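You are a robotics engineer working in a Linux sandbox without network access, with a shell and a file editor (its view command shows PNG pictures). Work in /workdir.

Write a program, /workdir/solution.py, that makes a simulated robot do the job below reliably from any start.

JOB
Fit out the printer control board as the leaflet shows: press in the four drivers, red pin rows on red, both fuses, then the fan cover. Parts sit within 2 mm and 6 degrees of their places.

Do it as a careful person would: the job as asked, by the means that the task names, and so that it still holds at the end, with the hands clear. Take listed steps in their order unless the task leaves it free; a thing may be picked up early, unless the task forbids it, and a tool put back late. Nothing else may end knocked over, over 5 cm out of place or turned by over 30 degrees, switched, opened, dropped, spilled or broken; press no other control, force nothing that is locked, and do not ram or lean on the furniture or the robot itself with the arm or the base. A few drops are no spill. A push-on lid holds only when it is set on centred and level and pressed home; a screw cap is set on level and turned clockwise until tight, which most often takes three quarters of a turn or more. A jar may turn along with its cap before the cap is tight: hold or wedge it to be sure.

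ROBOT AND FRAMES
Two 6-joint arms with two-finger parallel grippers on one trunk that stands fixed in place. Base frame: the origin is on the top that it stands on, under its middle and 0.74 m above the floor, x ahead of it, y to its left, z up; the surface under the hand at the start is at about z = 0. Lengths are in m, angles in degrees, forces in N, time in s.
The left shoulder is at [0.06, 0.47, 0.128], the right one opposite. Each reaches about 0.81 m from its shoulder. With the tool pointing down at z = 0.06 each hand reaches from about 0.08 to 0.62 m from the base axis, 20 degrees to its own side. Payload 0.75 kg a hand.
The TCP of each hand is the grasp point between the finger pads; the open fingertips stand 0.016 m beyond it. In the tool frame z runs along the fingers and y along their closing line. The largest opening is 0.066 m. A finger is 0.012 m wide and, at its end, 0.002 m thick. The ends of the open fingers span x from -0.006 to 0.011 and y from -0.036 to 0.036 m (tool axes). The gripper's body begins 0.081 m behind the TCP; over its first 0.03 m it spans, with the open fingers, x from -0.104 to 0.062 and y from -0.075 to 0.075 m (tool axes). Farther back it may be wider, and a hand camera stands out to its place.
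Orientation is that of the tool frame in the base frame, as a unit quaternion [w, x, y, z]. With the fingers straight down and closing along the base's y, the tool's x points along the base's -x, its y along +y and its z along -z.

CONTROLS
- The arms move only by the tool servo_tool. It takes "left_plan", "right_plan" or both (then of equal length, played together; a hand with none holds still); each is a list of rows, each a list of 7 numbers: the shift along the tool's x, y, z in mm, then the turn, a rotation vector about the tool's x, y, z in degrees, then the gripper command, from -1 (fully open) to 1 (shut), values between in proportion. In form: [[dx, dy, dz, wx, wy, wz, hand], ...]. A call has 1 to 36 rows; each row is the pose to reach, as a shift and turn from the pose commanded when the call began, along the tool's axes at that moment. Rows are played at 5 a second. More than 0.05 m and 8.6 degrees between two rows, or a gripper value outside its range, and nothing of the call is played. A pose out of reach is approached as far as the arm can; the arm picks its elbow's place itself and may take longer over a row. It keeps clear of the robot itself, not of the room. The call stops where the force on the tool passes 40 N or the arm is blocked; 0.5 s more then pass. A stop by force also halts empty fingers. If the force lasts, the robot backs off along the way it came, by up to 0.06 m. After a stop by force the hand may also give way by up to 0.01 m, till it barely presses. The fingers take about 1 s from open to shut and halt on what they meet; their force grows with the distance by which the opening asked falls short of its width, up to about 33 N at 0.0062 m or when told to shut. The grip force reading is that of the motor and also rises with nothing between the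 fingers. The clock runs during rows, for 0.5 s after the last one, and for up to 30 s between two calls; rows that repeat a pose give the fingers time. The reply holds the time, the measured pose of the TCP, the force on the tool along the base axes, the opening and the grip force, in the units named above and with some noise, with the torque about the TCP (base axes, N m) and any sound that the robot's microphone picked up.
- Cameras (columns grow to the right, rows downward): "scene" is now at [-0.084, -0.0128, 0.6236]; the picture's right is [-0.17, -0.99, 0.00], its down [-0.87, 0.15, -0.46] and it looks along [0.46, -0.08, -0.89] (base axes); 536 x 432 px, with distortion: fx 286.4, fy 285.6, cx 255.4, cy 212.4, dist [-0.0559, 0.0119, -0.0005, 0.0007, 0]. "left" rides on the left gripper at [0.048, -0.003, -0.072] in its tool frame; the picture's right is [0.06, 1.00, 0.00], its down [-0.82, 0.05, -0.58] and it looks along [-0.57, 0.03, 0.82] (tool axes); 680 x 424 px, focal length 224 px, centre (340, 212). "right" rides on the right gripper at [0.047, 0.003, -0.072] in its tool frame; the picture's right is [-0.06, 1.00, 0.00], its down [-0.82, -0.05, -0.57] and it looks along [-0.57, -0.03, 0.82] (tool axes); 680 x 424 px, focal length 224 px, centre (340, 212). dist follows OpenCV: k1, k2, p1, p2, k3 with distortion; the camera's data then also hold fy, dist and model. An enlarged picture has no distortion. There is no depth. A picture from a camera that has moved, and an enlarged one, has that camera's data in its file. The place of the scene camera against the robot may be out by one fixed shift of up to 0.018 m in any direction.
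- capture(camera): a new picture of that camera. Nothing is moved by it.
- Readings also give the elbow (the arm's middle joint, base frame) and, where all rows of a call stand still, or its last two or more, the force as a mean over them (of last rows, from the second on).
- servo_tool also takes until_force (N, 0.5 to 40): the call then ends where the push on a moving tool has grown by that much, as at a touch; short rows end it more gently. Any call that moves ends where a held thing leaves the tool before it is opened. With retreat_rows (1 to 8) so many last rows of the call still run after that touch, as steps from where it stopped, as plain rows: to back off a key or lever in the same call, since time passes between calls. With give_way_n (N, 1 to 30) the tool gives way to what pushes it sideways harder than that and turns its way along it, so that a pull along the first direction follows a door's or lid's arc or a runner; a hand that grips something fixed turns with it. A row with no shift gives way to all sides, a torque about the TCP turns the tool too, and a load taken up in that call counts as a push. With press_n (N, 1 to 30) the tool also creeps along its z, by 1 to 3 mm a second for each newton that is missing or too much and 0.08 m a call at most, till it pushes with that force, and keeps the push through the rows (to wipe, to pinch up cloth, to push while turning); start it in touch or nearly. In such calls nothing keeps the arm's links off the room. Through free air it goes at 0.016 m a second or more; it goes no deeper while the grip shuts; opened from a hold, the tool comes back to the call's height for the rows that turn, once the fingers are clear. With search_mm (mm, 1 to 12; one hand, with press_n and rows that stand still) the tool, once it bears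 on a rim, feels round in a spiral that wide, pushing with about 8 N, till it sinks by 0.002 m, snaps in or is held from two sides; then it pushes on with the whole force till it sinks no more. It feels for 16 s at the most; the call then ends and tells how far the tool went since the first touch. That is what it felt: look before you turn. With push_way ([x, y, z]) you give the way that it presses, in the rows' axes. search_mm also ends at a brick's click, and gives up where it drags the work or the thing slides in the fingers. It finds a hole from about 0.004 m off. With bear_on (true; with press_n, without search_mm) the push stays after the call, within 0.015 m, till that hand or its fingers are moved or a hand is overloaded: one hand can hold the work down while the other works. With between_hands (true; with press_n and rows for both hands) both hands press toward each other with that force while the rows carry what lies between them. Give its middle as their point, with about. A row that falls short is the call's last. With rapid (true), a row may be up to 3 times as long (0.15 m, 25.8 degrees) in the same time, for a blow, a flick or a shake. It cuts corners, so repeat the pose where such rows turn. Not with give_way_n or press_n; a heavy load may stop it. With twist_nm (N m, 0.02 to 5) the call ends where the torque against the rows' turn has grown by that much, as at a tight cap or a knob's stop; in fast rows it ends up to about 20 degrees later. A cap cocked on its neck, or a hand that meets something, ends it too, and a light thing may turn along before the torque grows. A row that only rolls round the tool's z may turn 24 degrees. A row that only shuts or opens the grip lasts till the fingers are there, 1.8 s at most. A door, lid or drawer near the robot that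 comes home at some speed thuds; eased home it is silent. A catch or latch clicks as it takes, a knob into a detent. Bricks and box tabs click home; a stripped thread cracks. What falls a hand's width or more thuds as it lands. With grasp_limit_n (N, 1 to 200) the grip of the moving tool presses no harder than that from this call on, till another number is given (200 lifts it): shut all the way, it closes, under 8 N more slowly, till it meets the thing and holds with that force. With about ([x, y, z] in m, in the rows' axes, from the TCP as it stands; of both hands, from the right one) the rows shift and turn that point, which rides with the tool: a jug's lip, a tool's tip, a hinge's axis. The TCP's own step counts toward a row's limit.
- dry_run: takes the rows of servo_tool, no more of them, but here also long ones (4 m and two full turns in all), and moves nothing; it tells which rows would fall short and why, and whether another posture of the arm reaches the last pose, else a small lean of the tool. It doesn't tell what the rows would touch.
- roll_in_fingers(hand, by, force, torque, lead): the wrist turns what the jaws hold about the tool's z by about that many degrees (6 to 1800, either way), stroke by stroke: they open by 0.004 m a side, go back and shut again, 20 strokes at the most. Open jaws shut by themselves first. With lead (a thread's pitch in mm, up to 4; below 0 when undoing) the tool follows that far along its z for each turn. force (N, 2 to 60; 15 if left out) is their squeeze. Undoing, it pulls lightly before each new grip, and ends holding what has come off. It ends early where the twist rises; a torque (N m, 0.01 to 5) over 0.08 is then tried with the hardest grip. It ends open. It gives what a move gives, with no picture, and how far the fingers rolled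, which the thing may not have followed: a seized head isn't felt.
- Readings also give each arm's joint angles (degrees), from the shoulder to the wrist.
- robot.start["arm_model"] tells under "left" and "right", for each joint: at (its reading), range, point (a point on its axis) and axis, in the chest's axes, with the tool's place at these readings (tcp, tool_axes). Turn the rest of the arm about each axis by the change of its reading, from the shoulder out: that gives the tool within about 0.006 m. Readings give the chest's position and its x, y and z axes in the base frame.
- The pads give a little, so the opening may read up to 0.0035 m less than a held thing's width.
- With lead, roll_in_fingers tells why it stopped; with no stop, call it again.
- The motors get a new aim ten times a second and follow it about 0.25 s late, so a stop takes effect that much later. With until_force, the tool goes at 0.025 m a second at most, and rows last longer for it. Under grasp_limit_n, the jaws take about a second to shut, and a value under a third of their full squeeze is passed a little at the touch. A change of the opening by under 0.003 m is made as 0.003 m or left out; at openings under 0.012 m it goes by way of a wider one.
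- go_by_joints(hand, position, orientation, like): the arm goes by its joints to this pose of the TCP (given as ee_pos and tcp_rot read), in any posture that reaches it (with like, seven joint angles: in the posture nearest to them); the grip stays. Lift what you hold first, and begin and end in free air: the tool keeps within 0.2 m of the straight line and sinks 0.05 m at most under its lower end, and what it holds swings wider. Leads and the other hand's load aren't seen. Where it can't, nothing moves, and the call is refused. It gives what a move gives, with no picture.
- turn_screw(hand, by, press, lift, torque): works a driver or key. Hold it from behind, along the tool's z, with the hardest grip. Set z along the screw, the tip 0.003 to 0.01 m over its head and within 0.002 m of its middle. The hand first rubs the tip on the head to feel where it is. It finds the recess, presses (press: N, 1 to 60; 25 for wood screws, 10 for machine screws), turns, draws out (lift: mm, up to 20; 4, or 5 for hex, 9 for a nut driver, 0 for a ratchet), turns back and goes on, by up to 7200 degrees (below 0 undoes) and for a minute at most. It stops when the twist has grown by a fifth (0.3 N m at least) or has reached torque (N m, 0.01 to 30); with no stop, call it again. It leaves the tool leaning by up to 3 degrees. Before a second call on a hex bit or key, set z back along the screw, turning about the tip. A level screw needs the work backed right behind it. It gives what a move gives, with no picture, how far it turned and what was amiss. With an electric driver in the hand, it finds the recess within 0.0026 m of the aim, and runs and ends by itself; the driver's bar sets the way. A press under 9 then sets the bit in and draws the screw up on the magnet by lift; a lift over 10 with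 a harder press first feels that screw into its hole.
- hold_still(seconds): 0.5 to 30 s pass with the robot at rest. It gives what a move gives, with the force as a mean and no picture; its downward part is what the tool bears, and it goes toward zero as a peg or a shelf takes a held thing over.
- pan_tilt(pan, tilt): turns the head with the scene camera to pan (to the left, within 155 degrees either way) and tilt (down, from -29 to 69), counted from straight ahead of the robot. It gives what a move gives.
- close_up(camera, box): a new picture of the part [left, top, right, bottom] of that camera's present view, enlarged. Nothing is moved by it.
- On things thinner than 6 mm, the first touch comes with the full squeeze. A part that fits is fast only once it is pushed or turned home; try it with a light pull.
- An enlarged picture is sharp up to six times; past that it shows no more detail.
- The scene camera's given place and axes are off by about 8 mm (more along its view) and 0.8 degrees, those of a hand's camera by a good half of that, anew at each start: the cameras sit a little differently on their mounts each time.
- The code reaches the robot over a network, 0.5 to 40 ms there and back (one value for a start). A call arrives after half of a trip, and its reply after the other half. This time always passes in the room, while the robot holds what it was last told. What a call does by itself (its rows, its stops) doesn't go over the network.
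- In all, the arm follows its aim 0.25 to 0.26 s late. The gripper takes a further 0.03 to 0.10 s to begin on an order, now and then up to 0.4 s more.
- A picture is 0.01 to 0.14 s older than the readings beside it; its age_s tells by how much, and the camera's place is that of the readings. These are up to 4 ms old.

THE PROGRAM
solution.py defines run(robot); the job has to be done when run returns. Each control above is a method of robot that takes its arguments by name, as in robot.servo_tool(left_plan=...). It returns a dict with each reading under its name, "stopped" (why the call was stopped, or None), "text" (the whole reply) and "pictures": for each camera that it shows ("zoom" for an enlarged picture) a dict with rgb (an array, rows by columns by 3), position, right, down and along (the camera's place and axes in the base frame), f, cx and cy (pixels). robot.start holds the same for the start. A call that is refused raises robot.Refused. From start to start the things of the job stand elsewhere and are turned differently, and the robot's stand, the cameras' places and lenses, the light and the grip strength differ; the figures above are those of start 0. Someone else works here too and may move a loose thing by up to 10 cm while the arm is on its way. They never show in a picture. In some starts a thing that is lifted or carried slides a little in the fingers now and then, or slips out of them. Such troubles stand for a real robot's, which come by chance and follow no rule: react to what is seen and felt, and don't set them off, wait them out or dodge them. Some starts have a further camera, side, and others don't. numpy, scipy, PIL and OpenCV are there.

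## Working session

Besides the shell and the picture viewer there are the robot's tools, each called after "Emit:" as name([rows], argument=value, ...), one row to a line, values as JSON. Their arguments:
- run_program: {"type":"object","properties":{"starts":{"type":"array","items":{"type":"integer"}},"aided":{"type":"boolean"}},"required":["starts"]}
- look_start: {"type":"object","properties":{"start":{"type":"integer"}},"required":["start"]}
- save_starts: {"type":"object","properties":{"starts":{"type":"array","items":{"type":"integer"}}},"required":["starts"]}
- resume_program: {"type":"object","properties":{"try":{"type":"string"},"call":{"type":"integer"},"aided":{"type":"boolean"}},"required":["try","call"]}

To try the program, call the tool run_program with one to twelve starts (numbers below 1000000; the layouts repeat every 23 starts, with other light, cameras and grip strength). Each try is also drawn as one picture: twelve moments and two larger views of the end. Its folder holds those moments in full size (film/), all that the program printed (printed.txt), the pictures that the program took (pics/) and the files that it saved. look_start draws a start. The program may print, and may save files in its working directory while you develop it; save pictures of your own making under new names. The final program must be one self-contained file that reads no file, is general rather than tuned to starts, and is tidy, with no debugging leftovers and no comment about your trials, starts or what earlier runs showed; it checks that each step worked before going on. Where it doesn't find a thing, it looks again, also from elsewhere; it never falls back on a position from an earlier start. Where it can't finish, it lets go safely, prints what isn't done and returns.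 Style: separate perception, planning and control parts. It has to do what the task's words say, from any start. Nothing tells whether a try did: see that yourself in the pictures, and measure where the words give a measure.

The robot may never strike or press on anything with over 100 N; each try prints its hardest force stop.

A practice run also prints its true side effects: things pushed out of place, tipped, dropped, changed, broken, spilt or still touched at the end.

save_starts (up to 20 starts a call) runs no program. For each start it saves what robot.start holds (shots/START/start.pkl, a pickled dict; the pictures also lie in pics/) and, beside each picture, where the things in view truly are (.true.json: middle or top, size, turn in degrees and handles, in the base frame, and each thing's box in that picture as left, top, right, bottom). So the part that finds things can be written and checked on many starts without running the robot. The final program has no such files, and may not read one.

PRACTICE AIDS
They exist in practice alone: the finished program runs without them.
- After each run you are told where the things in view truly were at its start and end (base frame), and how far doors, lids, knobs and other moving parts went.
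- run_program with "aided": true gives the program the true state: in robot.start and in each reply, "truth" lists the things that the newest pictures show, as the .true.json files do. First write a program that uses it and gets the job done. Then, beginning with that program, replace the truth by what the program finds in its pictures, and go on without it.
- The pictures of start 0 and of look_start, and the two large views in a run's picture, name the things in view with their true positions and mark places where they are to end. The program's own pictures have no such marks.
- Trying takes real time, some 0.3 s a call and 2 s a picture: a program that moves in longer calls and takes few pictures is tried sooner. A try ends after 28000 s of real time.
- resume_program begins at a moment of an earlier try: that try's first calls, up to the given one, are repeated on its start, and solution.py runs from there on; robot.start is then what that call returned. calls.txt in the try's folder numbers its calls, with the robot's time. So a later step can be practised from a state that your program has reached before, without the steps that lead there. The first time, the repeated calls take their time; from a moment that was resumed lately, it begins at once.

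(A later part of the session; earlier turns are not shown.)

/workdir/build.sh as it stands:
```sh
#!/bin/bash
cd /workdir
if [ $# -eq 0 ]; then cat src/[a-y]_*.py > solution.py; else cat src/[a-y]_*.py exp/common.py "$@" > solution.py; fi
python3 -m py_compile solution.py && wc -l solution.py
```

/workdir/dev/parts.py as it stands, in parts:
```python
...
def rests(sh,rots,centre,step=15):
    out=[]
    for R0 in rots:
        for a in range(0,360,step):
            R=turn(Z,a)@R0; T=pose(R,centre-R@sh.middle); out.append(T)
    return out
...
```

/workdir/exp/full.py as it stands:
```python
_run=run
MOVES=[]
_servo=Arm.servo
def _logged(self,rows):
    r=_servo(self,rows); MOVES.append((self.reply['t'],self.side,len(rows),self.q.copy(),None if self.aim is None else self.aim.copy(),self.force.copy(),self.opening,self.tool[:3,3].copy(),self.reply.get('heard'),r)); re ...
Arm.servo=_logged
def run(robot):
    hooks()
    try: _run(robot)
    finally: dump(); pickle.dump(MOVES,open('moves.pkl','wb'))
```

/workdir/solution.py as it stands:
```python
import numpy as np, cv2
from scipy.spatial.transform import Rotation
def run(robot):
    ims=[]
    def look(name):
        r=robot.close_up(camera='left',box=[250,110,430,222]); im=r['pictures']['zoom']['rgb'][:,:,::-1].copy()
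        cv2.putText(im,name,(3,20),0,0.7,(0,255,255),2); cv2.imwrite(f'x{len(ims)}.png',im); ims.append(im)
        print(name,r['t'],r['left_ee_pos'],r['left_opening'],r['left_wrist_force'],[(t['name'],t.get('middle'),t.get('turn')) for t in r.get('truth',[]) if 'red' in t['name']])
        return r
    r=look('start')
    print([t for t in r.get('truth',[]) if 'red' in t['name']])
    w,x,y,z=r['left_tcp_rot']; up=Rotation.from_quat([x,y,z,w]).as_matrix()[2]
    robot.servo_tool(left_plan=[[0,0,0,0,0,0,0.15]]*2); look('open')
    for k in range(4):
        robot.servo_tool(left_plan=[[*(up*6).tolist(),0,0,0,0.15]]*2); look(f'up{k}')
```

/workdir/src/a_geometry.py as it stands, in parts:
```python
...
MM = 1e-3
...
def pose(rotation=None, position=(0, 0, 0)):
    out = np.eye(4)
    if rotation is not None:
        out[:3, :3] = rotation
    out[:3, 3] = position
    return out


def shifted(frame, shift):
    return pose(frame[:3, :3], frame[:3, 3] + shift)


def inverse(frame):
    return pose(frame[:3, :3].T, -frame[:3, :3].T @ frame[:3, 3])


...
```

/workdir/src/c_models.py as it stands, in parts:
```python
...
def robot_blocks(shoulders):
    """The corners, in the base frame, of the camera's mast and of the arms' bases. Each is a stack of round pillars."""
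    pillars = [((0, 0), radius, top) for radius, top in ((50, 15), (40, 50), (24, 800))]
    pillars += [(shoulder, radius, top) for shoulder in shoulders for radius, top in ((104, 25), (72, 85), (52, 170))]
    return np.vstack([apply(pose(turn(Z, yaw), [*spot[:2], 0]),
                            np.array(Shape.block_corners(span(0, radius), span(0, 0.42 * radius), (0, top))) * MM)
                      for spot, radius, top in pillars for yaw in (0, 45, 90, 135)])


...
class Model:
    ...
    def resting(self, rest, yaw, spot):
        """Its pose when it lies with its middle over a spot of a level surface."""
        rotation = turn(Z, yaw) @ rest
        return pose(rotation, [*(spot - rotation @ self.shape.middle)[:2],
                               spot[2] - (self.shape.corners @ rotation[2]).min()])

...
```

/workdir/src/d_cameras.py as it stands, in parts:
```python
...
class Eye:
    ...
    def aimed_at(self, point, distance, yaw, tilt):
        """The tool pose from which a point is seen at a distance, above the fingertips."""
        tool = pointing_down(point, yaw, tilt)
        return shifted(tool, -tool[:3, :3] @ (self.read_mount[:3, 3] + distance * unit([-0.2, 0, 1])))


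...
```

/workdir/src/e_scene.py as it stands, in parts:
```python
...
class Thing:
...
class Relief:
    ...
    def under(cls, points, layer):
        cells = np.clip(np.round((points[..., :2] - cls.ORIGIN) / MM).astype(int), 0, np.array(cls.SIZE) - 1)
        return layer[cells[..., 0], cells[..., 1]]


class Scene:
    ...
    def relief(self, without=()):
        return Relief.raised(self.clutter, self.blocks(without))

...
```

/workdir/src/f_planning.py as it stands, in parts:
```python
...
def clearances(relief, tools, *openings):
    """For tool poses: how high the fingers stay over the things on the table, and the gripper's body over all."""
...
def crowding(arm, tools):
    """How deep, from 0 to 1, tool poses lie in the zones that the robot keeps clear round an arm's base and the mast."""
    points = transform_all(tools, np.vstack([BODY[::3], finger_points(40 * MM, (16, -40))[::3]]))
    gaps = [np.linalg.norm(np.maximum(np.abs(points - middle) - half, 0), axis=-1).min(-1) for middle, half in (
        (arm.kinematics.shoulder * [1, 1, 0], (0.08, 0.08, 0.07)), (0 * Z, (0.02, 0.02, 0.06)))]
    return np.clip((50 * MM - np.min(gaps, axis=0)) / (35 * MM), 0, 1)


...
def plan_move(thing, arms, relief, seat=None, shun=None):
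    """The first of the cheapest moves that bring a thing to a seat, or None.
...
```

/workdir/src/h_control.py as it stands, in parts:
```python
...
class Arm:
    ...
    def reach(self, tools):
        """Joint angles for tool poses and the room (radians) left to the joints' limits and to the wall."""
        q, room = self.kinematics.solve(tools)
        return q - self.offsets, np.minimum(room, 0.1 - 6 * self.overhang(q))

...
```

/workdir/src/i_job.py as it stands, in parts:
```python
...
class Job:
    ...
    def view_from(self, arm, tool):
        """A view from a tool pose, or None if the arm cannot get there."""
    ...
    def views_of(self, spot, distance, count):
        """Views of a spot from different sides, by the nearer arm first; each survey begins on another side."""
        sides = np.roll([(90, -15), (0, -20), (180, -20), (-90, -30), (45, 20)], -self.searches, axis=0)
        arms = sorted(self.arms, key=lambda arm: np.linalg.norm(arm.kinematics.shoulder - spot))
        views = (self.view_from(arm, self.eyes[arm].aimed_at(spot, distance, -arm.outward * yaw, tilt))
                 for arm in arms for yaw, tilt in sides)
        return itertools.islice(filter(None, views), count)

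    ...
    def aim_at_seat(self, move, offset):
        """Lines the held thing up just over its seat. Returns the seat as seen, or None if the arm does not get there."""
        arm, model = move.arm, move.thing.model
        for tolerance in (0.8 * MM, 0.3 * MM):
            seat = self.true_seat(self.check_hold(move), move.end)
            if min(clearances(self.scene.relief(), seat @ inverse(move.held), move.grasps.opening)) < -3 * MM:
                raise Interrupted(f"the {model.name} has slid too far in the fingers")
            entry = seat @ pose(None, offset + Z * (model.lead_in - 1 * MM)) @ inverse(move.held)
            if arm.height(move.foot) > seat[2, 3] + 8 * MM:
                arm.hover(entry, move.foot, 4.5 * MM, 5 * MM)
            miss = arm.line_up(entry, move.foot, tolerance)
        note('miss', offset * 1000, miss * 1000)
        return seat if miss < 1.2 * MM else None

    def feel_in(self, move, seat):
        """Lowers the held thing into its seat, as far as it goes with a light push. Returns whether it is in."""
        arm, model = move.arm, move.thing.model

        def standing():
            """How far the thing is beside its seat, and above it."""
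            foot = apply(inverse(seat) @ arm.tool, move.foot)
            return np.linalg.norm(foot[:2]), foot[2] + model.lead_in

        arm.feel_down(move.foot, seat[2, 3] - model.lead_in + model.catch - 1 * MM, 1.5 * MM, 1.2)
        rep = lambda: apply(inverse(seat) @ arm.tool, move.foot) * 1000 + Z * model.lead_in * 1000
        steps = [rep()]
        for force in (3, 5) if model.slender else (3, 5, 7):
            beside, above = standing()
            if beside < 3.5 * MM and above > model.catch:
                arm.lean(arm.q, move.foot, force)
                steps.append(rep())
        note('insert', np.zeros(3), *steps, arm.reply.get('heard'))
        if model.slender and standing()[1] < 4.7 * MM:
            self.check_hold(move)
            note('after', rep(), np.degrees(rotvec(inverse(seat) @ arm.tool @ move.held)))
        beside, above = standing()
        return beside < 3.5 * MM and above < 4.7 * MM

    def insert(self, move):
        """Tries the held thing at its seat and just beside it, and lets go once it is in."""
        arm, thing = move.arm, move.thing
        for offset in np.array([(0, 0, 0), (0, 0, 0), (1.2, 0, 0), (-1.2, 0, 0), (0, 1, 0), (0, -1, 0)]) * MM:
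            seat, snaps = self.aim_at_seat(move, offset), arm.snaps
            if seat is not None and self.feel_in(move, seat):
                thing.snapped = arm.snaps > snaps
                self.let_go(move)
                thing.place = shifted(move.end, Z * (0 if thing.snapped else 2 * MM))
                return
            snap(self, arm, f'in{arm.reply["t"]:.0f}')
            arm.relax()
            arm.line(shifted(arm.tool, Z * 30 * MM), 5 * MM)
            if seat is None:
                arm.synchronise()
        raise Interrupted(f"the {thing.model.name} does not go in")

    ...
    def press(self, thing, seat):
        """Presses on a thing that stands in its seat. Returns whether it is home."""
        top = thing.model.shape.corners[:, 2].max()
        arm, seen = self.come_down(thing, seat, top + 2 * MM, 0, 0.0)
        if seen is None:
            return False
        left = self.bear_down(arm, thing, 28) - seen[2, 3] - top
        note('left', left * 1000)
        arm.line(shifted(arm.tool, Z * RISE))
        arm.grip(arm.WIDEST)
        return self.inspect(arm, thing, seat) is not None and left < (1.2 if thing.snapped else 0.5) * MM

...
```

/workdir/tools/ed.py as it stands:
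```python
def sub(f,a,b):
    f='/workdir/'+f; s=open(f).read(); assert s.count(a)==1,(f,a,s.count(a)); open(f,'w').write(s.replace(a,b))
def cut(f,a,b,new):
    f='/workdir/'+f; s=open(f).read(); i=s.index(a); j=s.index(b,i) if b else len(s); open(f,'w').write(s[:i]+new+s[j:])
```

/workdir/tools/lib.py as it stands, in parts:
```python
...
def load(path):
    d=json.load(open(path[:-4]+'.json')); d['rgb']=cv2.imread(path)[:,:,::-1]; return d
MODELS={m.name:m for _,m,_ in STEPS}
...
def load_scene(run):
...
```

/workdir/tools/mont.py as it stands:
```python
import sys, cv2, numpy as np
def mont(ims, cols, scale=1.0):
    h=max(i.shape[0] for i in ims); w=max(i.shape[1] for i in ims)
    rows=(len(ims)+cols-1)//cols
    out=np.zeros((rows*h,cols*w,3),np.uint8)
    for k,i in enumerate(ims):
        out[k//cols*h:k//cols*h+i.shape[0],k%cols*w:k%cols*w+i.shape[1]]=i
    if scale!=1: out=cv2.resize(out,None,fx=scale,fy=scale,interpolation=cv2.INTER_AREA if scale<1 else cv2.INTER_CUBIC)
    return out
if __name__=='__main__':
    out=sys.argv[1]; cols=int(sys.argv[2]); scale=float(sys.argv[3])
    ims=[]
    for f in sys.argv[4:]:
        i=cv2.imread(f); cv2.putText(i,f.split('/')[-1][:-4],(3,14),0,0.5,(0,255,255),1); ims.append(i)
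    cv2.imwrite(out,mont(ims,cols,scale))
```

```bash
cd /workdir; cat > /tmp/e1.py <<'E'
exec(open('/workdir/tools/ed.py').read())
J='/workdir/src/i_job.py'
sub(J,"is not None and left < (1.2 if thing.snapped else 0.5) * MM","is not None and -3 * MM < left < 2.5 * MM")
sub(J,'''            entry = seat @ pose(None, offset + Z * (model.lead_in - 1 * MM)) @ inverse(move.held)
''','''            entry = seat @ pose(None, Z * (model.lead_in - 1 * MM)) @ inverse(move.held)
            entry = shifted(entry, offset[0] * np.cross(entry[:3, 1], Z) + offset[1] * entry[:3, 1])
''')
sub(J,'''        """Lines the held thing up just over its seat. Returns the seat as seen, or None if the arm does not get there."""
''','''        """Lines the held thing up just over its seat. Returns the seat as seen, or None if the arm does not get there.

        The offset runs along the camera's view, where it is least sure, and across it.
        """
''')
sub(J,"[(0, 0, 0), (0, 0, 0), (1.2, 0, 0), (-1.2, 0, 0), (0, 1, 0), (0, -1, 0)]","[(0, 0), (0, 0), (1.2, 0), (-1.2, 0), (0, 1), (0, -1)]")
sub(J,'''            if beside < 3.5 * MM and above > model.catch:
''','''            if beside < 3.5 * MM and (above > model.catch or model.slender and force == 3):
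''')
sub(J,'''        return beside < 3.5 * MM and above < 4.7 * MM
''','''        fell_past = model.slender and above < 1.8 * MM and arm.snaps == snaps
        return beside < 3.5 * MM and above < 4.7 * MM and not fell_past
''')
sub(J,'''        """Lowers the held thing into its seat, as far as it goes with a light push. Returns whether it is in."""
        arm, model = move.arm, move.thing.model
''','''        """Lowers the held thing into its seat, as far as it goes with a light push. Returns whether it is in."""
        arm, model, snaps = move.arm, move.thing.model, move.arm.snaps
''')
sub(J,'''        views = (self.view_from(arm, self.eyes[arm].aimed_at(spot, distance, -arm.outward * yaw, tilt))
                 for arm in arms for yaw, tilt in sides)
''','''        views = (self.view_from(arm, self.eyes[arm].aimed_at(spot, distance + farther, -arm.outward * yaw, tilt))
                 for farther in (0, 0.07) for arm in arms for yaw, tilt in sides)
''')
sub('/workdir/src/c_models.py',"((50, 15), (40, 50), (24, 800))","((50, 15), (40, 50), (36, 800))")
E
python3 /tmp/e1.py; cat > dev/cover_grid.py <<'E'
exec(open('/workdir/tools/lib.py').read())
sc,arms=load_scene(sys.argv[1])
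st=pickle.load(open('/workdir/shots/0/start.pkl','rb')) if os.path.exists('/workdir/shots/0/start.pkl') else None
robot=type('R',(),dict(start=st))
eyes={}
for a in arms:
    b=Arm(robot,a.side); e=Eye(robot,b); e.arm=a; eyes[a]=e
sc.loose=[]; relief=sc.relief()
def ok(arm,tool): return not(arm.reach(tool)[1]<0.07 or crowding(arm,tool)>0 or min(clearances(relief,tool,arm.WIDEST))<20*MM)
sides=[(90,-15),(0,-20),(180,-20),(-90,-30),(45,20)]+eval(sys.argv[2] if len(sys.argv)>2 else '[]')
ys=np.arange(-0.5,0.41,0.05)
print('     ',' '.join(f'{y*100:4.0f}' for y in ys))
for x in np.arange(-0.02,0.56,0.04):
    row=[]
    for y in ys:
        s=np.array([x,y,0])
        if relief.under(s,relief.fine)>0.03: row.append('   #'); continue
        n=[sum(ok(a,eyes[a].aimed_at(s,d,-a.outward*yaw,t)) for a in arms for yaw,t in sides) for d in (0.15,0.22)]
        row.append(f' {min(n[0],9)}/{min(n[1],9)}')
    print(f'{x*100:5.0f}',' '.join(row))
E
python3 dev/cover_grid.py 047_start58@0222; grep -n "def pointing_down" -A6 src/a_geometry.py
```

```text
       -50  -45  -40  -35  -30  -25  -20  -15  -10   -5   -0    5   10   15   20   25   30   35   40
   -2  0/1  0/1  0/0  0/2  1/2  3/3  1/3  2/3  1/3    #    #    #  1/2  1/3  1/2  3/1  0/1    #    #
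    2    #    #  0/0  1/2  3/3  3/4  3/3  4/3  4/4  1/3    #  1/3  3/3  3/3  1/2  2/2  1/1  0/0    #
    6    #    #    #  1/3  3/3  4/3  4/4  3/3  3/2  2/3  2/2  2/3  3/2  3/2  3/3  3/3  1/1  0/0    #
   10    #    #  0/0  1/2  3/3  3/3  4/3  6/4  3/3  3/5  6/4  3/5  3/2  5/3  3/3  3/2  2/2  0/0  0/0
   14  0/1  0/1  0/1  1/2  3/2  4/4  5/4  7/6  8/6  6/6  8/4  6/6  8/5  6/5  4/4  4/3  2/2  1/1  0/1
   18  1/2  1/2  1/2  2/2  3/2  5/5  5/5  7/7  8/7  7/6  8/6  7/6  8/6  7/5  5/4  3/4  1/2  1/1  1/1
   22  2/4  2/4  3/3  3/4  4/3  5/5  6/6  7/7  8/7  7/6  6/6  7/6  8/7  7/6  5/5  2/4  0/3  0/3  2/2
   26  4/4  4/4  4/4  5/4  5/4  5/5  6/6  5/7  8/7  7/8  8/6  8/8  8/7  5/7  5/5  1/3    #    #  1/3
   30  4/4  4/4  4/5  5/5  5/5  5/5  6/6  6/7  7/7  7/7  6/6  8/7  7/7  5/7  5/6  2/4    #    #  1/3
   34  4/5  5/5  5/5  5/5  5/5  5/5  6/6  6/6  7/7  7/6  6/6  7/6  7/7  6/6  3/6  2/5  0/5  0/4  0/4
   38  3/4  5/4  5/5  5/5  5/5  5/5  5/5  6/6  7/5  6/6  6/6  6/6  7/5  6/6  3/5  4/5    #  3/5  1/4
   42  3/2  4/4  5/5  5/5  4/5  4/5  4/5  4/5  4/4  6/5  6/6  6/5  4/4  4/5  5/5  3/5  2/5  0/5  0/4
   46  1/2  4/4  5/5  5/5  4/4  4/4  4/4  4/3  4/4  4/5  6/6  5/5  4/4  4/3  3/4  3/4  4/4  3/4  2/4
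   50  1/2  3/4  4/4  4/4  3/4  1/4  1/3  1/3  1/3  1/4  2/4  1/4  2/3  3/3  4/3  3/4  2/4  1/3  1/3
   54  1/2  1/2  3/3  2/3  3/4    #    #    #    #    #    #    #    #  2/3  2/3  3/3  2/3    #    #
89:def pointing_down(position, yaw=0.0, tilt=0.0):
90-    """A tool pose. At yaw 0 the hand camera is toward the robot; a positive tilt lowers the camera's side."""
91-    return pose(turn(Z, yaw) @ np.diag([-1.0, 1.0, -1.0]) @ turn(Y, -tilt), position)
92-
93-
94-class Kinematics:
95-    """One arm: waist, shoulder, elbow, forearm roll, wrist pitch and wrist roll."""Traceback (most recent call last):
  File "/tmp/e1.py", line 3, in <module>
    sub(J,"is not None and left < (1.2 if thing.snapped else 0.5) * MM","is not None and -3 * MM < left < 2.5 * MM")
    ~~~^^^^^^^^^^^^^^^^^^^^^^^^^^^^^^^^^^^^^^^^^^^^^^^^^^^^^^^^^^^^^^^^^^^^^^^^^^^^^^^^^^^^^^^^^^^^^^^^^^^^^^^^^^^^^
  File "<string>", line 2, in sub
FileNotFoundError: [Errno 2] No such file or directory: '/workdir//workdir/src/i_job.py'
```

```bash
cd /workdir; cat tools/ed.py; sed -i "s#'/workdir/src/#'src/#g" /tmp/e1.py; python3 /tmp/e1.py && python3 dev/cover_grid.py 047_start58@0222 | head -5
cat > dev/grasp_grid.py <<'E'
exec(open('/workdir/tools/lib.py').read())
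sc,arms=load_scene(sys.argv[1]); model=MODELS[sys.argv[2]]
seat=[sc.board@s for _,m,s in STEPS if m is model][0]
sc.loose=[]; sc.seated=[]; relief=sc.relief()
ys=np.arange(-0.4,0.31,0.07); rng=np.random.default_rng(0)
print('     ',' '.join(f'{y*100:5.0f}' for y in ys))
for x in (0.0,0.03,0.06,0.09):
    row=[]
    for y in ys:
        s=np.array([x,y,0])
        t=Thing(model,model.resting(model.landings[0] if not model.name.endswith('driver') else model.rests[1],rng.uniform(0,360),s))
        if relief.under(t.corners,relief.fine).max()>0.01: row.append('    #'); continue
        m=plan_move(t,arms,relief,seat); row.append(f'{m.cost:5.1f}' if m else '    -')
    print(f'{x*100:5.0f}',' '.join(row),flush=True)
E
(timeout 500 python3 dev/grasp_grid.py 047_start58@0222 "red fuse" > /tmp/g1.txt &  timeout 500 python3 dev/grasp_grid.py 047_start58@0222 "fan cover" > /tmp/g2.txt; wait); cat /tmp/g1.txt /tmp/g2.txt
```

```text
def sub(f,a,b):
    f='/workdir/'+f; s=open(f).read(); assert s.count(a)==1,(f,a,s.count(a)); open(f,'w').write(s.replace(a,b))
def cut(f,a,b,new):
    f='/workdir/'+f; s=open(f).read(); i=s.index(a); j=s.index(b,i) if b else len(s); open(f,'w').write(s[:i]+new+s[j:])
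       -50  -45  -40  -35  -30  -25  -20  -15  -10   -5   -0    5   10   15   20   25   30   35   40
   -2  0/1  0/1  0/0  0/2  1/2  3/3  1/3  2/2  0/2    #    #    #  0/1  1/2  1/2  3/1  0/1    #    #
    2    #    #  0/0  1/2  3/3  3/4  3/3  3/3  4/3  1/2    #  1/2  3/2  2/3  1/2  2/2  1/1  0/0    #
    6    #    #    #  1/3  3/3  4/3  3/3  3/3  3/2  2/2  2/2  2/2  3/2  3/2  2/2  3/3  1/1  0/0    #
   10    #    #  0/0  1/2  3/3  3/3  4/3  6/4  3/3  3/3  4/4  3/3  3/2  5/3  3/3  3/2  2/2  0/0  0/0
        -40   -33   -26   -19   -12    -5     2     9    16    23    30
    0     #   4.5   2.9   2.9   4.4     #     #     -   4.2   2.9   3.4
    3     #   4.8   2.9   4.2   4.2     #     #   4.2   4.2   2.9   4.6
    6     #   4.6   4.2   4.2   2.9   3.2     #   4.2   4.2   4.3   4.6
    9     #   6.4   2.9   4.2   3.7   3.1   4.5   4.2   4.2   4.3   4.6
        -40   -33   -26   -19   -12    -5     2     9    16    23    30
    0     #     #   1.1   1.1     #     #     #     #   2.2     #     #
    3     #     #   1.3   2.2     #     #     #     #   1.2   1.3     #
    6     #     #   1.1   1.1     #     #     #   1.3     #   1.2     #
    9     #     #   1.1   1.1   1.1   1.4     #   1.2   1.4   1.3   1.8
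```

```bash
cd /workdir; ./build.sh exp/full.py
```

```text
2258 solution.py
```

Emit:
run_program(starts=[24,25,26,28,29,30,32,33])

```text
start 24: the program ran to its end; ended at 1242 s after 1022 calls; force stops 0; side effects: none; picture: runs/049_start24/film.png
truly, at the start (base frame, m): white motor driver middle [0.171, -0.349, 0.008], turned -122.0 degrees; white motor driver middle [0.457, -0.218, 0.008], turned -30.0 degrees; purple motor driver middle [0.35, -0.257, 0.008], turned 174.0 degrees; green motor driver middle [0.461, -0.032, 0.008], turned -70.0 degrees; red blade fuse middle [0.334, -0.126, 0.007], turned -28.0 degrees; blue blade fuse middle [0.416, -0.034, 0.002], turned -81.0 degrees; fan cover middle [0.376, 0.128, 0.024], turned -9.0 degrees; hot end clamp middle [0.425, 0.44, 0.013], turned -90.0 degrees; hot end fan middle [0.425, 0.515, 0.005], turned -90.0 degrees; hot end middle [0.403, 0.375, 0.011], turned -90.0 degrees; carriage back plate middle [0.31, 0.515, 0.027], turned -90.0 degrees; fan guard middle [0.425, 0.587, 0.004], turned -90.0 degrees; fan shroud middle [0.39, 0.31, 0.023], turned -90.0 degrees; print head leaflet middle [0.619, 0.515, 0.133], turned -90.0 degrees; thumb nut middle [0.39, 0.65, 0.007], turned 90.0 degrees; wheel spacer middle [0.217, 0.493, 0.005], turned 90.0 degrees
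truly, at the end (base frame, m): white motor driver middle [0.328, -0.014, 0.025], turned -91.0 degrees; white motor driver middle [0.328, 0.018, 0.025], turned -90.0 degrees; purple motor driver middle [0.328, -0.046, 0.025], turned -90.0 degrees; green motor driver middle [0.328, -0.078, 0.025], turned -91.0 degrees; red blade fuse middle [0.276, 0.015, 0.022], turned 90.0 degrees; blue blade fuse middle [0.276, -0.025, 0.022], turned 90.0 degrees; fan cover middle [0.328, -0.03, 0.034], turned -90.0 degrees; wheel spacer middle [0.217, 0.449, 0.005], turned 90.0 degrees; carriage front plate middle [0.27, 0.325, 0.014], turned -90.0 degrees; wheel spacer middle [0.217, 0.493, 0.005], turned 90.0 degrees; carriage back plate middle [0.31, 0.515, 0.027], turned -90.0 degrees; hot end middle [0.403, 0.375, 0.011], turned -90.0 degrees; wheel spacer middle [0.217, 0.537, 0.005], turned 90.0 degrees; hot end clamp middle [0.425, 0.44, 0.013], turned -90.0 degrees; fan shroud middle [0.39, 0.31, 0.023], turned -90.0 degrees; hot end fan middle [0.425, 0.515, 0.005], turned -90.0 degrees
Looking again: the right arm stopped: stopped in row 8 (right hand): the held thing left the tool; the commanded pose is now the measured one
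All parts are pressed home.

start 25: the program ran to its end; ended at 1131 s after 982 calls; force stops 0; side effects: none; picture: runs/049_start25/film.png
truly, at the start (base frame, m): white motor driver middle [0.451, -0.282, 0.008], turned -46.0 degrees; white motor driver middle [0.116, -0.171, 0.008], turned 47.0 degrees; purple motor driver middle [0.112, -0.004, 0.008], turned 103.0 degrees; green motor driver middle [0.245, -0.317, 0.008], turned 65.0 degrees; red blade fuse middle [0.314, -0.186, 0.002], turned 126.0 degrees; blue blade fuse middle [0.462, -0.047, 0.002], turned -180.0 degrees; fan cover middle [0.419, 0.094, 0.024], turned 117.0 degrees; yellow air duct middle [0.364, 0.231, 0.011], turned -90.0 degrees; green air duct middle [0.42, 0.241, 0.011], turned -90.0 degrees; control board leaflet middle [0.614, 0.029, 0.133], turned -91.0 degrees; fuse holder middle [0.235, -0.198, 0.006], turned -90.0 degrees; fan shroud middle [0.39, 0.31, 0.023], turned -90.0 degrees; carriage front plate middle [0.27, 0.325, 0.014], turned -90.0 degrees; hot end middle [0.403, 0.375, 0.011], turned -90.0 degrees; hot end clamp middle [0.425, 0.44, 0.013], turned -90.0 degrees
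truly, at the end (base frame, m): white motor driver middle [0.328, -0.014, 0.025], turned -90.0 degrees; white motor driver middle [0.328, 0.018, 0.025], turned -90.0 degrees; purple motor driver middle [0.328, -0.046, 0.025], turned -90.0 degrees; green motor driver middle [0.328, -0.078, 0.025], turned -90.0 degrees; red blade fuse middle [0.276, 0.015, 0.022], turned 90.0 degrees; blue blade fuse middle [0.276, -0.025, 0.022], turned 90.0 degrees; fan cover middle [0.328, -0.03, 0.034], turned 90.0 degrees; wheel spacer middle [0.217, 0.449, 0.005], turned 90.0 degrees; carriage front plate middle [0.27, 0.325, 0.014], turned -90.0 degrees; wheel spacer middle [0.217, 0.493, 0.005], turned 90.0 degrees; carriage back plate middle [0.31, 0.515, 0.027], turned -90.0 degrees; hot end middle [0.403, 0.375, 0.011], turned -90.0 degrees; wheel spacer middle [0.217, 0.537, 0.005], turned 90.0 degrees; hot end clamp middle [0.425, 0.44, 0.013], turned -90.0 degrees; fan shroud middle [0.39, 0.31, 0.023], turned -90.0 degrees; wheel spacer middle [0.217, 0.581, 0.005], turned 90.0 degrees
All parts are pressed home.

start 26: the program ran to its end; ended at 1077 s after 951 calls; force stops 0; side effects: none; picture: runs/049_start26/film.png
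truly, at the start (base frame, m): white motor driver middle [0.223, -0.111, 0.008], turned 71.0 degrees; white motor driver middle [0.36, -0.209, 0.008], turned 7.0 degrees; purple motor driver middle [0.398, -0.023, 0.008], turned -105.0 degrees; green motor driver middle [0.221, -0.276, 0.008], turned -83.0 degrees; red blade fuse middle [0.427, -0.147, 0.002], turned -61.0 degrees; blue blade fuse middle [0.148, -0.136, 0.002], turned 0.0 degrees; fan cover middle [0.206, 0.16, 0.024], turned 20.0 degrees; control board leaflet middle [0.574, -0.142, 0.133], turned -82.0 degrees; fuse holder middle [0.235, -0.198, 0.006], turned -90.0 degrees; yellow air duct middle [0.364, 0.231, 0.011], turned -90.0 degrees; green air duct middle [0.42, 0.241, 0.011], turned -90.0 degrees; fan shroud middle [0.39, 0.31, 0.023], turned -90.0 degrees; carriage front plate middle [0.27, 0.325, 0.014], turned -90.0 degrees; hot end middle [0.403, 0.375, 0.011], turned -90.0 degrees; hot end clamp middle [0.425, 0.44, 0.013], turned -90.0 degrees; wheel spacer middle [0.217, 0.449, 0.005], turned 90.0 degrees
truly, at the end (base frame, m): white motor driver middle [0.328, 0.018, 0.025], turned -90.0 degrees; white motor driver middle [0.328, -0.014, 0.025], turned -89.0 degrees; purple motor driver middle [0.328, -0.046, 0.025], turned -90.0 degrees; red blade fuse middle [0.276, 0.015, 0.022], turned 90.0 degrees; blue blade fuse middle [0.276, -0.025, 0.022], turned 90.0 degrees; fan cover middle [0.328, -0.03, 0.034], turned 90.0 degrees; wheel spacer middle [0.217, 0.449, 0.005], turned 90.0 degrees; wheel spacer middle [0.217, 0.493, 0.005], turned 90.0 degrees; carriage front plate middle [0.27, 0.325, 0.014], turned -90.0 degrees; carriage back plate middle [0.31, 0.515, 0.027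], turned -90.0 degrees; wheel spacer middle [0.217, 0.537, 0.005], turned 90.0 degrees; hot end middle [0.403, 0.375, 0.011], turned -90.0 degrees; hot end clamp middle [0.425, 0.44, 0.013], turned -90.0 degrees; fan shroud middle [0.39, 0.31, 0.023], turned -90.0 degrees; wheel spacer middle [0.217, 0.581, 0.005], turned 90.0 degrees; hot end fan middle [0.425, 0.515, 0.005], turned -90.0 degrees
All parts are pressed home.

start 28: the program ran to its end; ended at 1251 s after 1034 calls; force stops 0; side effects: none; picture: runs/049_start28/film.png
truly, at the start (base frame, m): white motor driver middle [0.324, -0.235, 0.008], turned 152.0 degrees; white motor driver middle [0.396, -0.139, 0.008], turned 142.0 degrees; purple motor driver middle [0.162, 0.047, 0.008], turned -117.0 degrees; green motor driver middle [0.229, -0.022, 0.008], turned 49.0 degrees; red blade fuse middle [0.061, -0.13, 0.002], turned 177.0 degrees; blue blade fuse middle [0.389, -0.299, 0.002], turned 4.0 degrees; fan cover middle [0.411, 0.067, 0.024], turned 130.0 degrees; yellow air duct middle [0.364, 0.231, 0.011], turned -90.0 degrees; green air duct middle [0.42, 0.241, 0.011], turned -90.0 degrees; fan shroud middle [0.39, 0.31, 0.023], turned -90.0 degrees; fuse holder middle [0.235, -0.198, 0.006], turned -90.0 degrees; carriage front plate middle [0.27, 0.325, 0.014], turned -90.0 degrees; control board leaflet middle [0.61, 0.004, 0.133], turned -91.0 degrees; hot end middle [0.403, 0.375, 0.011], turned -90.0 degrees; hot end clamp middle [0.425, 0.44, 0.013], turned -90.0 degrees
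truly, at the end (base frame, m): white motor driver middle [0.328, -0.014, 0.025], turned -89.0 degrees; white motor driver middle [0.328, 0.018, 0.025], turned -90.0 degrees; purple motor driver middle [0.328, -0.046, 0.025], turned -89.0 degrees; green motor driver middle [0.328, -0.078, 0.025], turned -89.0 degrees; red blade fuse middle [0.276, 0.015, 0.022], turned 90.0 degrees; fan cover middle [0.328, -0.03, 0.034], turned 90.0 degrees; wheel spacer middle [0.217, 0.449, 0.005], turned 90.0 degrees; wheel spacer middle [0.217, 0.493, 0.005], turned 90.0 degrees; carriage front plate middle [0.27, 0.325, 0.014], turned -90.0 degrees; carriage back plate middle [0.31, 0.515, 0.027], turned -90.0 degrees; wheel spacer middle [0.217, 0.537, 0.005], turned 90.0 degrees; hot end middle [0.403, 0.375, 0.011], turned -90.0 degrees; hot end clamp middle [0.425, 0.44, 0.013], turned -90.0 degrees; fan shroud middle [0.39, 0.31, 0.023], turned -90.0 degrees; wheel spacer middle [0.217, 0.581, 0.005], turned 90.0 degrees; hot end fan middle [0.425, 0.515, 0.005], turned -90.0 degrees
Looking again: the white driver is not where it was
All parts are pressed home.

start 29: the program ran to its end; ended at 1089 s after 931 calls; force stops 0; side effects: none; picture: runs/049_start29/film.png
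truly, at the start (base frame, m): white motor driver middle [0.317, -0.173, 0.008], turned -134.0 degrees; white motor driver middle [0.395, -0.279, 0.008], turned -34.0 degrees; purple motor driver middle [0.187, -0.107, 0.008], turned -49.0 degrees; green motor driver middle [0.383, -0.198, 0.008], turned 88.0 degrees; red blade fuse middle [0.141, -0.193, 0.002], turned -176.0 degrees; blue blade fuse middle [0.309, 0.115, 0.002], turned 35.0 degrees; fan cover middle [0.192, 0.118, 0.024], turned -173.0 degrees; control board leaflet middle [0.582, -0.043, 0.133], turned -93.0 degrees; yellow air duct middle [0.364, 0.231, 0.011], turned -90.0 degrees; green air duct middle [0.42, 0.241, 0.011], turned -90.0 degrees; fuse holder middle [0.235, -0.198, 0.006], turned -90.0 degrees; fan shroud middle [0.39, 0.31, 0.023], turned -90.0 degrees; carriage front plate middle [0.27, 0.325, 0.014], turned -90.0 degrees; hot end middle [0.403, 0.375, 0.011], turned -90.0 degrees; hot end clamp middle [0.425, 0.44, 0.013], turned -90.0 degrees
truly, at the end (base frame, m): red blade fuse middle [0.276, 0.015, 0.022], turned 90.0 degrees; blue blade fuse middle [0.276, -0.025, 0.022], turned 90.0 degrees; fan cover middle [0.328, -0.03, 0.034], turned 90.0 degrees; wheel spacer middle [0.217, 0.449, 0.005], turned 90.0 degrees; wheel spacer middle [0.217, 0.493, 0.005], turned 90.0 degrees; carriage front plate middle [0.27, 0.325, 0.014], turned -90.0 degrees; carriage back plate middle [0.31, 0.515, 0.027], turned -90.0 degrees; wheel spacer middle [0.217, 0.537, 0.005], turned 90.0 degrees; hot end middle [0.403, 0.375, 0.011], turned -90.0 degrees; hot end clamp middle [0.425, 0.44, 0.013], turned -90.0 degrees; fan shroud middle [0.39, 0.31, 0.023], turned -90.0 degrees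; wheel spacer middle [0.217, 0.581, 0.005], turned 90.0 degrees; hot end fan middle [0.425, 0.515, 0.005], turned -90.0 degrees; yellow air duct middle [0.364, 0.231, 0.011], turned -90.0 degrees; fuse holder middle [0.235, -0.198, 0.006], turned -90.0 degrees; carriage wheel middle [0.281, 0.65, 0.005], turned 90.0 degrees
All parts are pressed home.

start 30: the program ran to its end; ended at 1331 s after 1068 calls; force stops 0; side effects: none; picture: runs/049_start30/film.png
truly, at the start (base frame, m): white motor driver middle [0.264, -0.29, 0.008], turned -63.0 degrees; white motor driver middle [0.111, -0.001, 0.008], turned -93.0 degrees; purple motor driver middle [0.423, -0.123, 0.008], turned 101.0 degrees; green motor driver middle [0.375, -0.129, 0.008], turned -1.0 degrees; red blade fuse middle [0.424, -0.013, 0.002], turned 60.0 degrees; fan cover middle [0.193, 0.203, 0.024], turned 180.0 degrees; yellow air duct middle [0.364, 0.281, 0.011], turned -90.0 degrees; fuse holder middle [0.216, -0.168, 0.006], turned -103.0 degrees; control board leaflet middle [0.575, 0.079, 0.133], turned -90.0 degrees; green air duct middle [0.42, 0.291, 0.011], turned -90.0 degrees; fan shroud middle [0.39, 0.36, 0.023], turned -90.0 degrees; carriage front plate middle [0.27, 0.375, 0.014], turned -90.0 degrees; hot end middle [0.403, 0.425, 0.011], turned -90.0 degrees; hot end clamp middle [0.425, 0.49, 0.013], turned -90.0 degrees
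truly, at the end (base frame, m): white motor driver middle [0.328, 0.068, 0.025], turned -90.0 degrees; white motor driver middle [0.328, 0.036, 0.025], turned -90.0 degrees; purple motor driver middle [0.328, 0.004, 0.025], turned -90.0 degrees; green motor driver middle [0.328, -0.028, 0.025], turned -89.0 degrees; red blade fuse middle [0.276, 0.065, 0.022], turned -90.0 degrees; blue blade fuse middle [0.276, 0.025, 0.022], turned 90.0 degrees; fan cover middle [0.328, 0.02, 0.034], turned 90.0 degrees; carriage front plate middle [0.27, 0.375, 0.014], turned -90.0 degrees; fan shroud middle [0.39, 0.36, 0.023], turned -90.0 degrees; hot end middle [0.403, 0.425, 0.011], turned -90.0 degrees; carriage back plate middle [0.31, 0.565, 0.027], turned -90.0 degrees; yellow air duct middle [0.364, 0.281, 0.011], turned -90.0 degrees; hot end clamp middle [0.425, 0.49, 0.013], turned -90.0 degrees; green air duct middle [0.42, 0.291, 0.011], turned -90.0 degrees; hot end fan middle [0.425, 0.565, 0.005], turned -90.0 degrees; fuse holder middle [0.216, -0.168, 0.006], turned -103.0 degrees
Looking again: the left arm stopped: stopped in row 8 (left hand): the held thing left the tool; the commanded pose is now the measured one
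All parts are pressed home.

start 32: the program ran to its end; ended at 1225 s after 1044 calls; force stops 0; side effects: none; picture: runs/049_start32/film.png
truly, at the start (base frame, m): white motor driver middle [0.111, -0.152, 0.008], turned 112.0 degrees; white motor driver middle [0.412, -0.282, 0.008], turned 27.0 degrees; purple motor driver middle [0.209, -0.152, 0.008], turned -50.0 degrees; green motor driver middle [0.304, -0.397, 0.008], turned -35.0 degrees; red blade fuse middle [0.172, -0.076, 0.002], turned -58.0 degrees; blue blade fuse middle [0.331, 0.041, 0.002], turned -94.0 degrees; fan cover middle [0.177, 0.049, 0.024], turned -6.0 degrees; yellow air duct middle [0.364, 0.131, 0.011], turned -90.0 degrees; green air duct middle [0.42, 0.141, 0.011], turned -90.0 degrees; fan shroud middle [0.39, 0.21, 0.023], turned -90.0 degrees; carriage front plate middle [0.27, 0.225, 0.014], turned -90.0 degrees; fuse holder middle [0.235, -0.298, 0.006], turned -90.0 degrees; hot end middle [0.403, 0.275, 0.011], turned -90.0 degrees; control board leaflet middle [0.579, -0.158, 0.133], turned -92.0 degrees; wheel spacer middle [0.217, 0.349, 0.005], turned 90.0 degrees; hot end clamp middle [0.425, 0.34, 0.013], turned -90.0 degrees
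truly, at the end (base frame, m): red blade fuse middle [0.276, -0.085, 0.022], turned 90.0 degrees; blue blade fuse middle [0.276, -0.125, 0.022], turned 90.0 degrees; fan cover middle [0.328, -0.13, 0.034], turned 90.0 degrees; carriage back plate middle [0.31, 0.415, 0.027], turned -90.0 degrees; wheel spacer middle [0.217, 0.437, 0.005], turned 90.0 degrees; wheel spacer middle [0.217, 0.393, 0.005], turned 90.0 degrees; wheel spacer middle [0.217, 0.481, 0.005], turned 90.0 degrees; wheel spacer middle [0.217, 0.349, 0.005], turned 90.0 degrees; carriage wheel middle [0.281, 0.55, 0.005], turned 90.0 degrees; fuse holder middle [0.235, -0.298, 0.006], turned -90.0 degrees; carriage wheel middle [0.225, 0.55, 0.005], turned 90.0 degrees; thumb nut middle [0.337, 0.55, 0.007], turned 90.0 degrees; hot end fan middle [0.425, 0.415, 0.005], turned -90.0 degrees; hot end clamp middle [0.425, 0.34, 0.013], turned -90.0 degrees; fan guard middle [0.425, 0.487, 0.004], turned -90.0 degrees; thumb nut middle [0.39, 0.55, 0.007], turned 90.0 degrees
Looking again: the right arm stopped: stopped in row 2 (right hand): the held thing left the tool; the commanded pose is now the measured one
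All parts are pressed home.

start 33: the program ran to its end; ended at 1212 s after 1115 calls; force stops 0; side effects: none; picture: runs/049_start33/film.png
truly, at the start (base frame, m): white motor driver middle [0.442, -0.047, 0.008], turned -154.0 degrees; white motor driver middle [0.091, -0.104, 0.008], turned -89.0 degrees; purple motor driver middle [0.432, -0.178, 0.008], turned -142.0 degrees; green motor driver middle [0.423, -0.251, 0.008], turned 101.0 degrees; red blade fuse middle [0.342, -0.147, 0.002], turned -28.0 degrees; blue blade fuse middle [0.265, -0.317, 0.002], turned 152.0 degrees; fan cover middle [0.248, 0.071, 0.029], turned 48.0 degrees; fuse holder middle [0.235, -0.198, 0.006], turned -90.0 degrees; yellow air duct middle [0.364, 0.231, 0.011], turned -90.0 degrees; green air duct middle [0.42, 0.241, 0.011], turned -90.0 degrees; control board leaflet middle [0.598, -0.04, 0.133], turned -88.0 degrees; fan shroud middle [0.39, 0.31, 0.023], turned -90.0 degrees; carriage front plate middle [0.27, 0.325, 0.014], turned -90.0 degrees; hot end middle [0.403, 0.375, 0.011], turned -90.0 degrees; hot end clamp middle [0.425, 0.44, 0.013], turned -90.0 degrees
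truly, at the end (base frame, m): white motor driver middle [0.328, 0.018, 0.025], turned -91.0 degrees; white motor driver middle [0.328, -0.014, 0.025], turned -90.0 degrees; purple motor driver middle [0.328, -0.046, 0.025], turned -90.0 degrees; green motor driver middle [0.328, -0.078, 0.025], turned -90.0 degrees; red blade fuse middle [0.276, 0.015, 0.022], turned -90.0 degrees; blue blade fuse middle [0.276, -0.025, 0.022], turned 90.0 degrees; fan cover middle [0.328, -0.03, 0.034], turned -90.0 degrees; wheel spacer middle [0.217, 0.449, 0.005], turned 90.0 degrees; carriage front plate middle [0.27, 0.325, 0.014], turned -90.0 degrees; carriage back plate middle [0.31, 0.515, 0.027], turned -90.0 degrees; hot end middle [0.403, 0.375, 0.011], turned -90.0 degrees; hot end clamp middle [0.425, 0.44, 0.013], turned -90.0 degrees; fan shroud middle [0.39, 0.31, 0.023], turned -90.0 degrees; hot end fan middle [0.425, 0.515, 0.005], turned -90.0 degrees; yellow air duct middle [0.364, 0.231, 0.011], turned -90.0 degrees; fuse holder middle [0.235, -0.198, 0.006], turned -90.0 degrees
All parts are pressed home.
```

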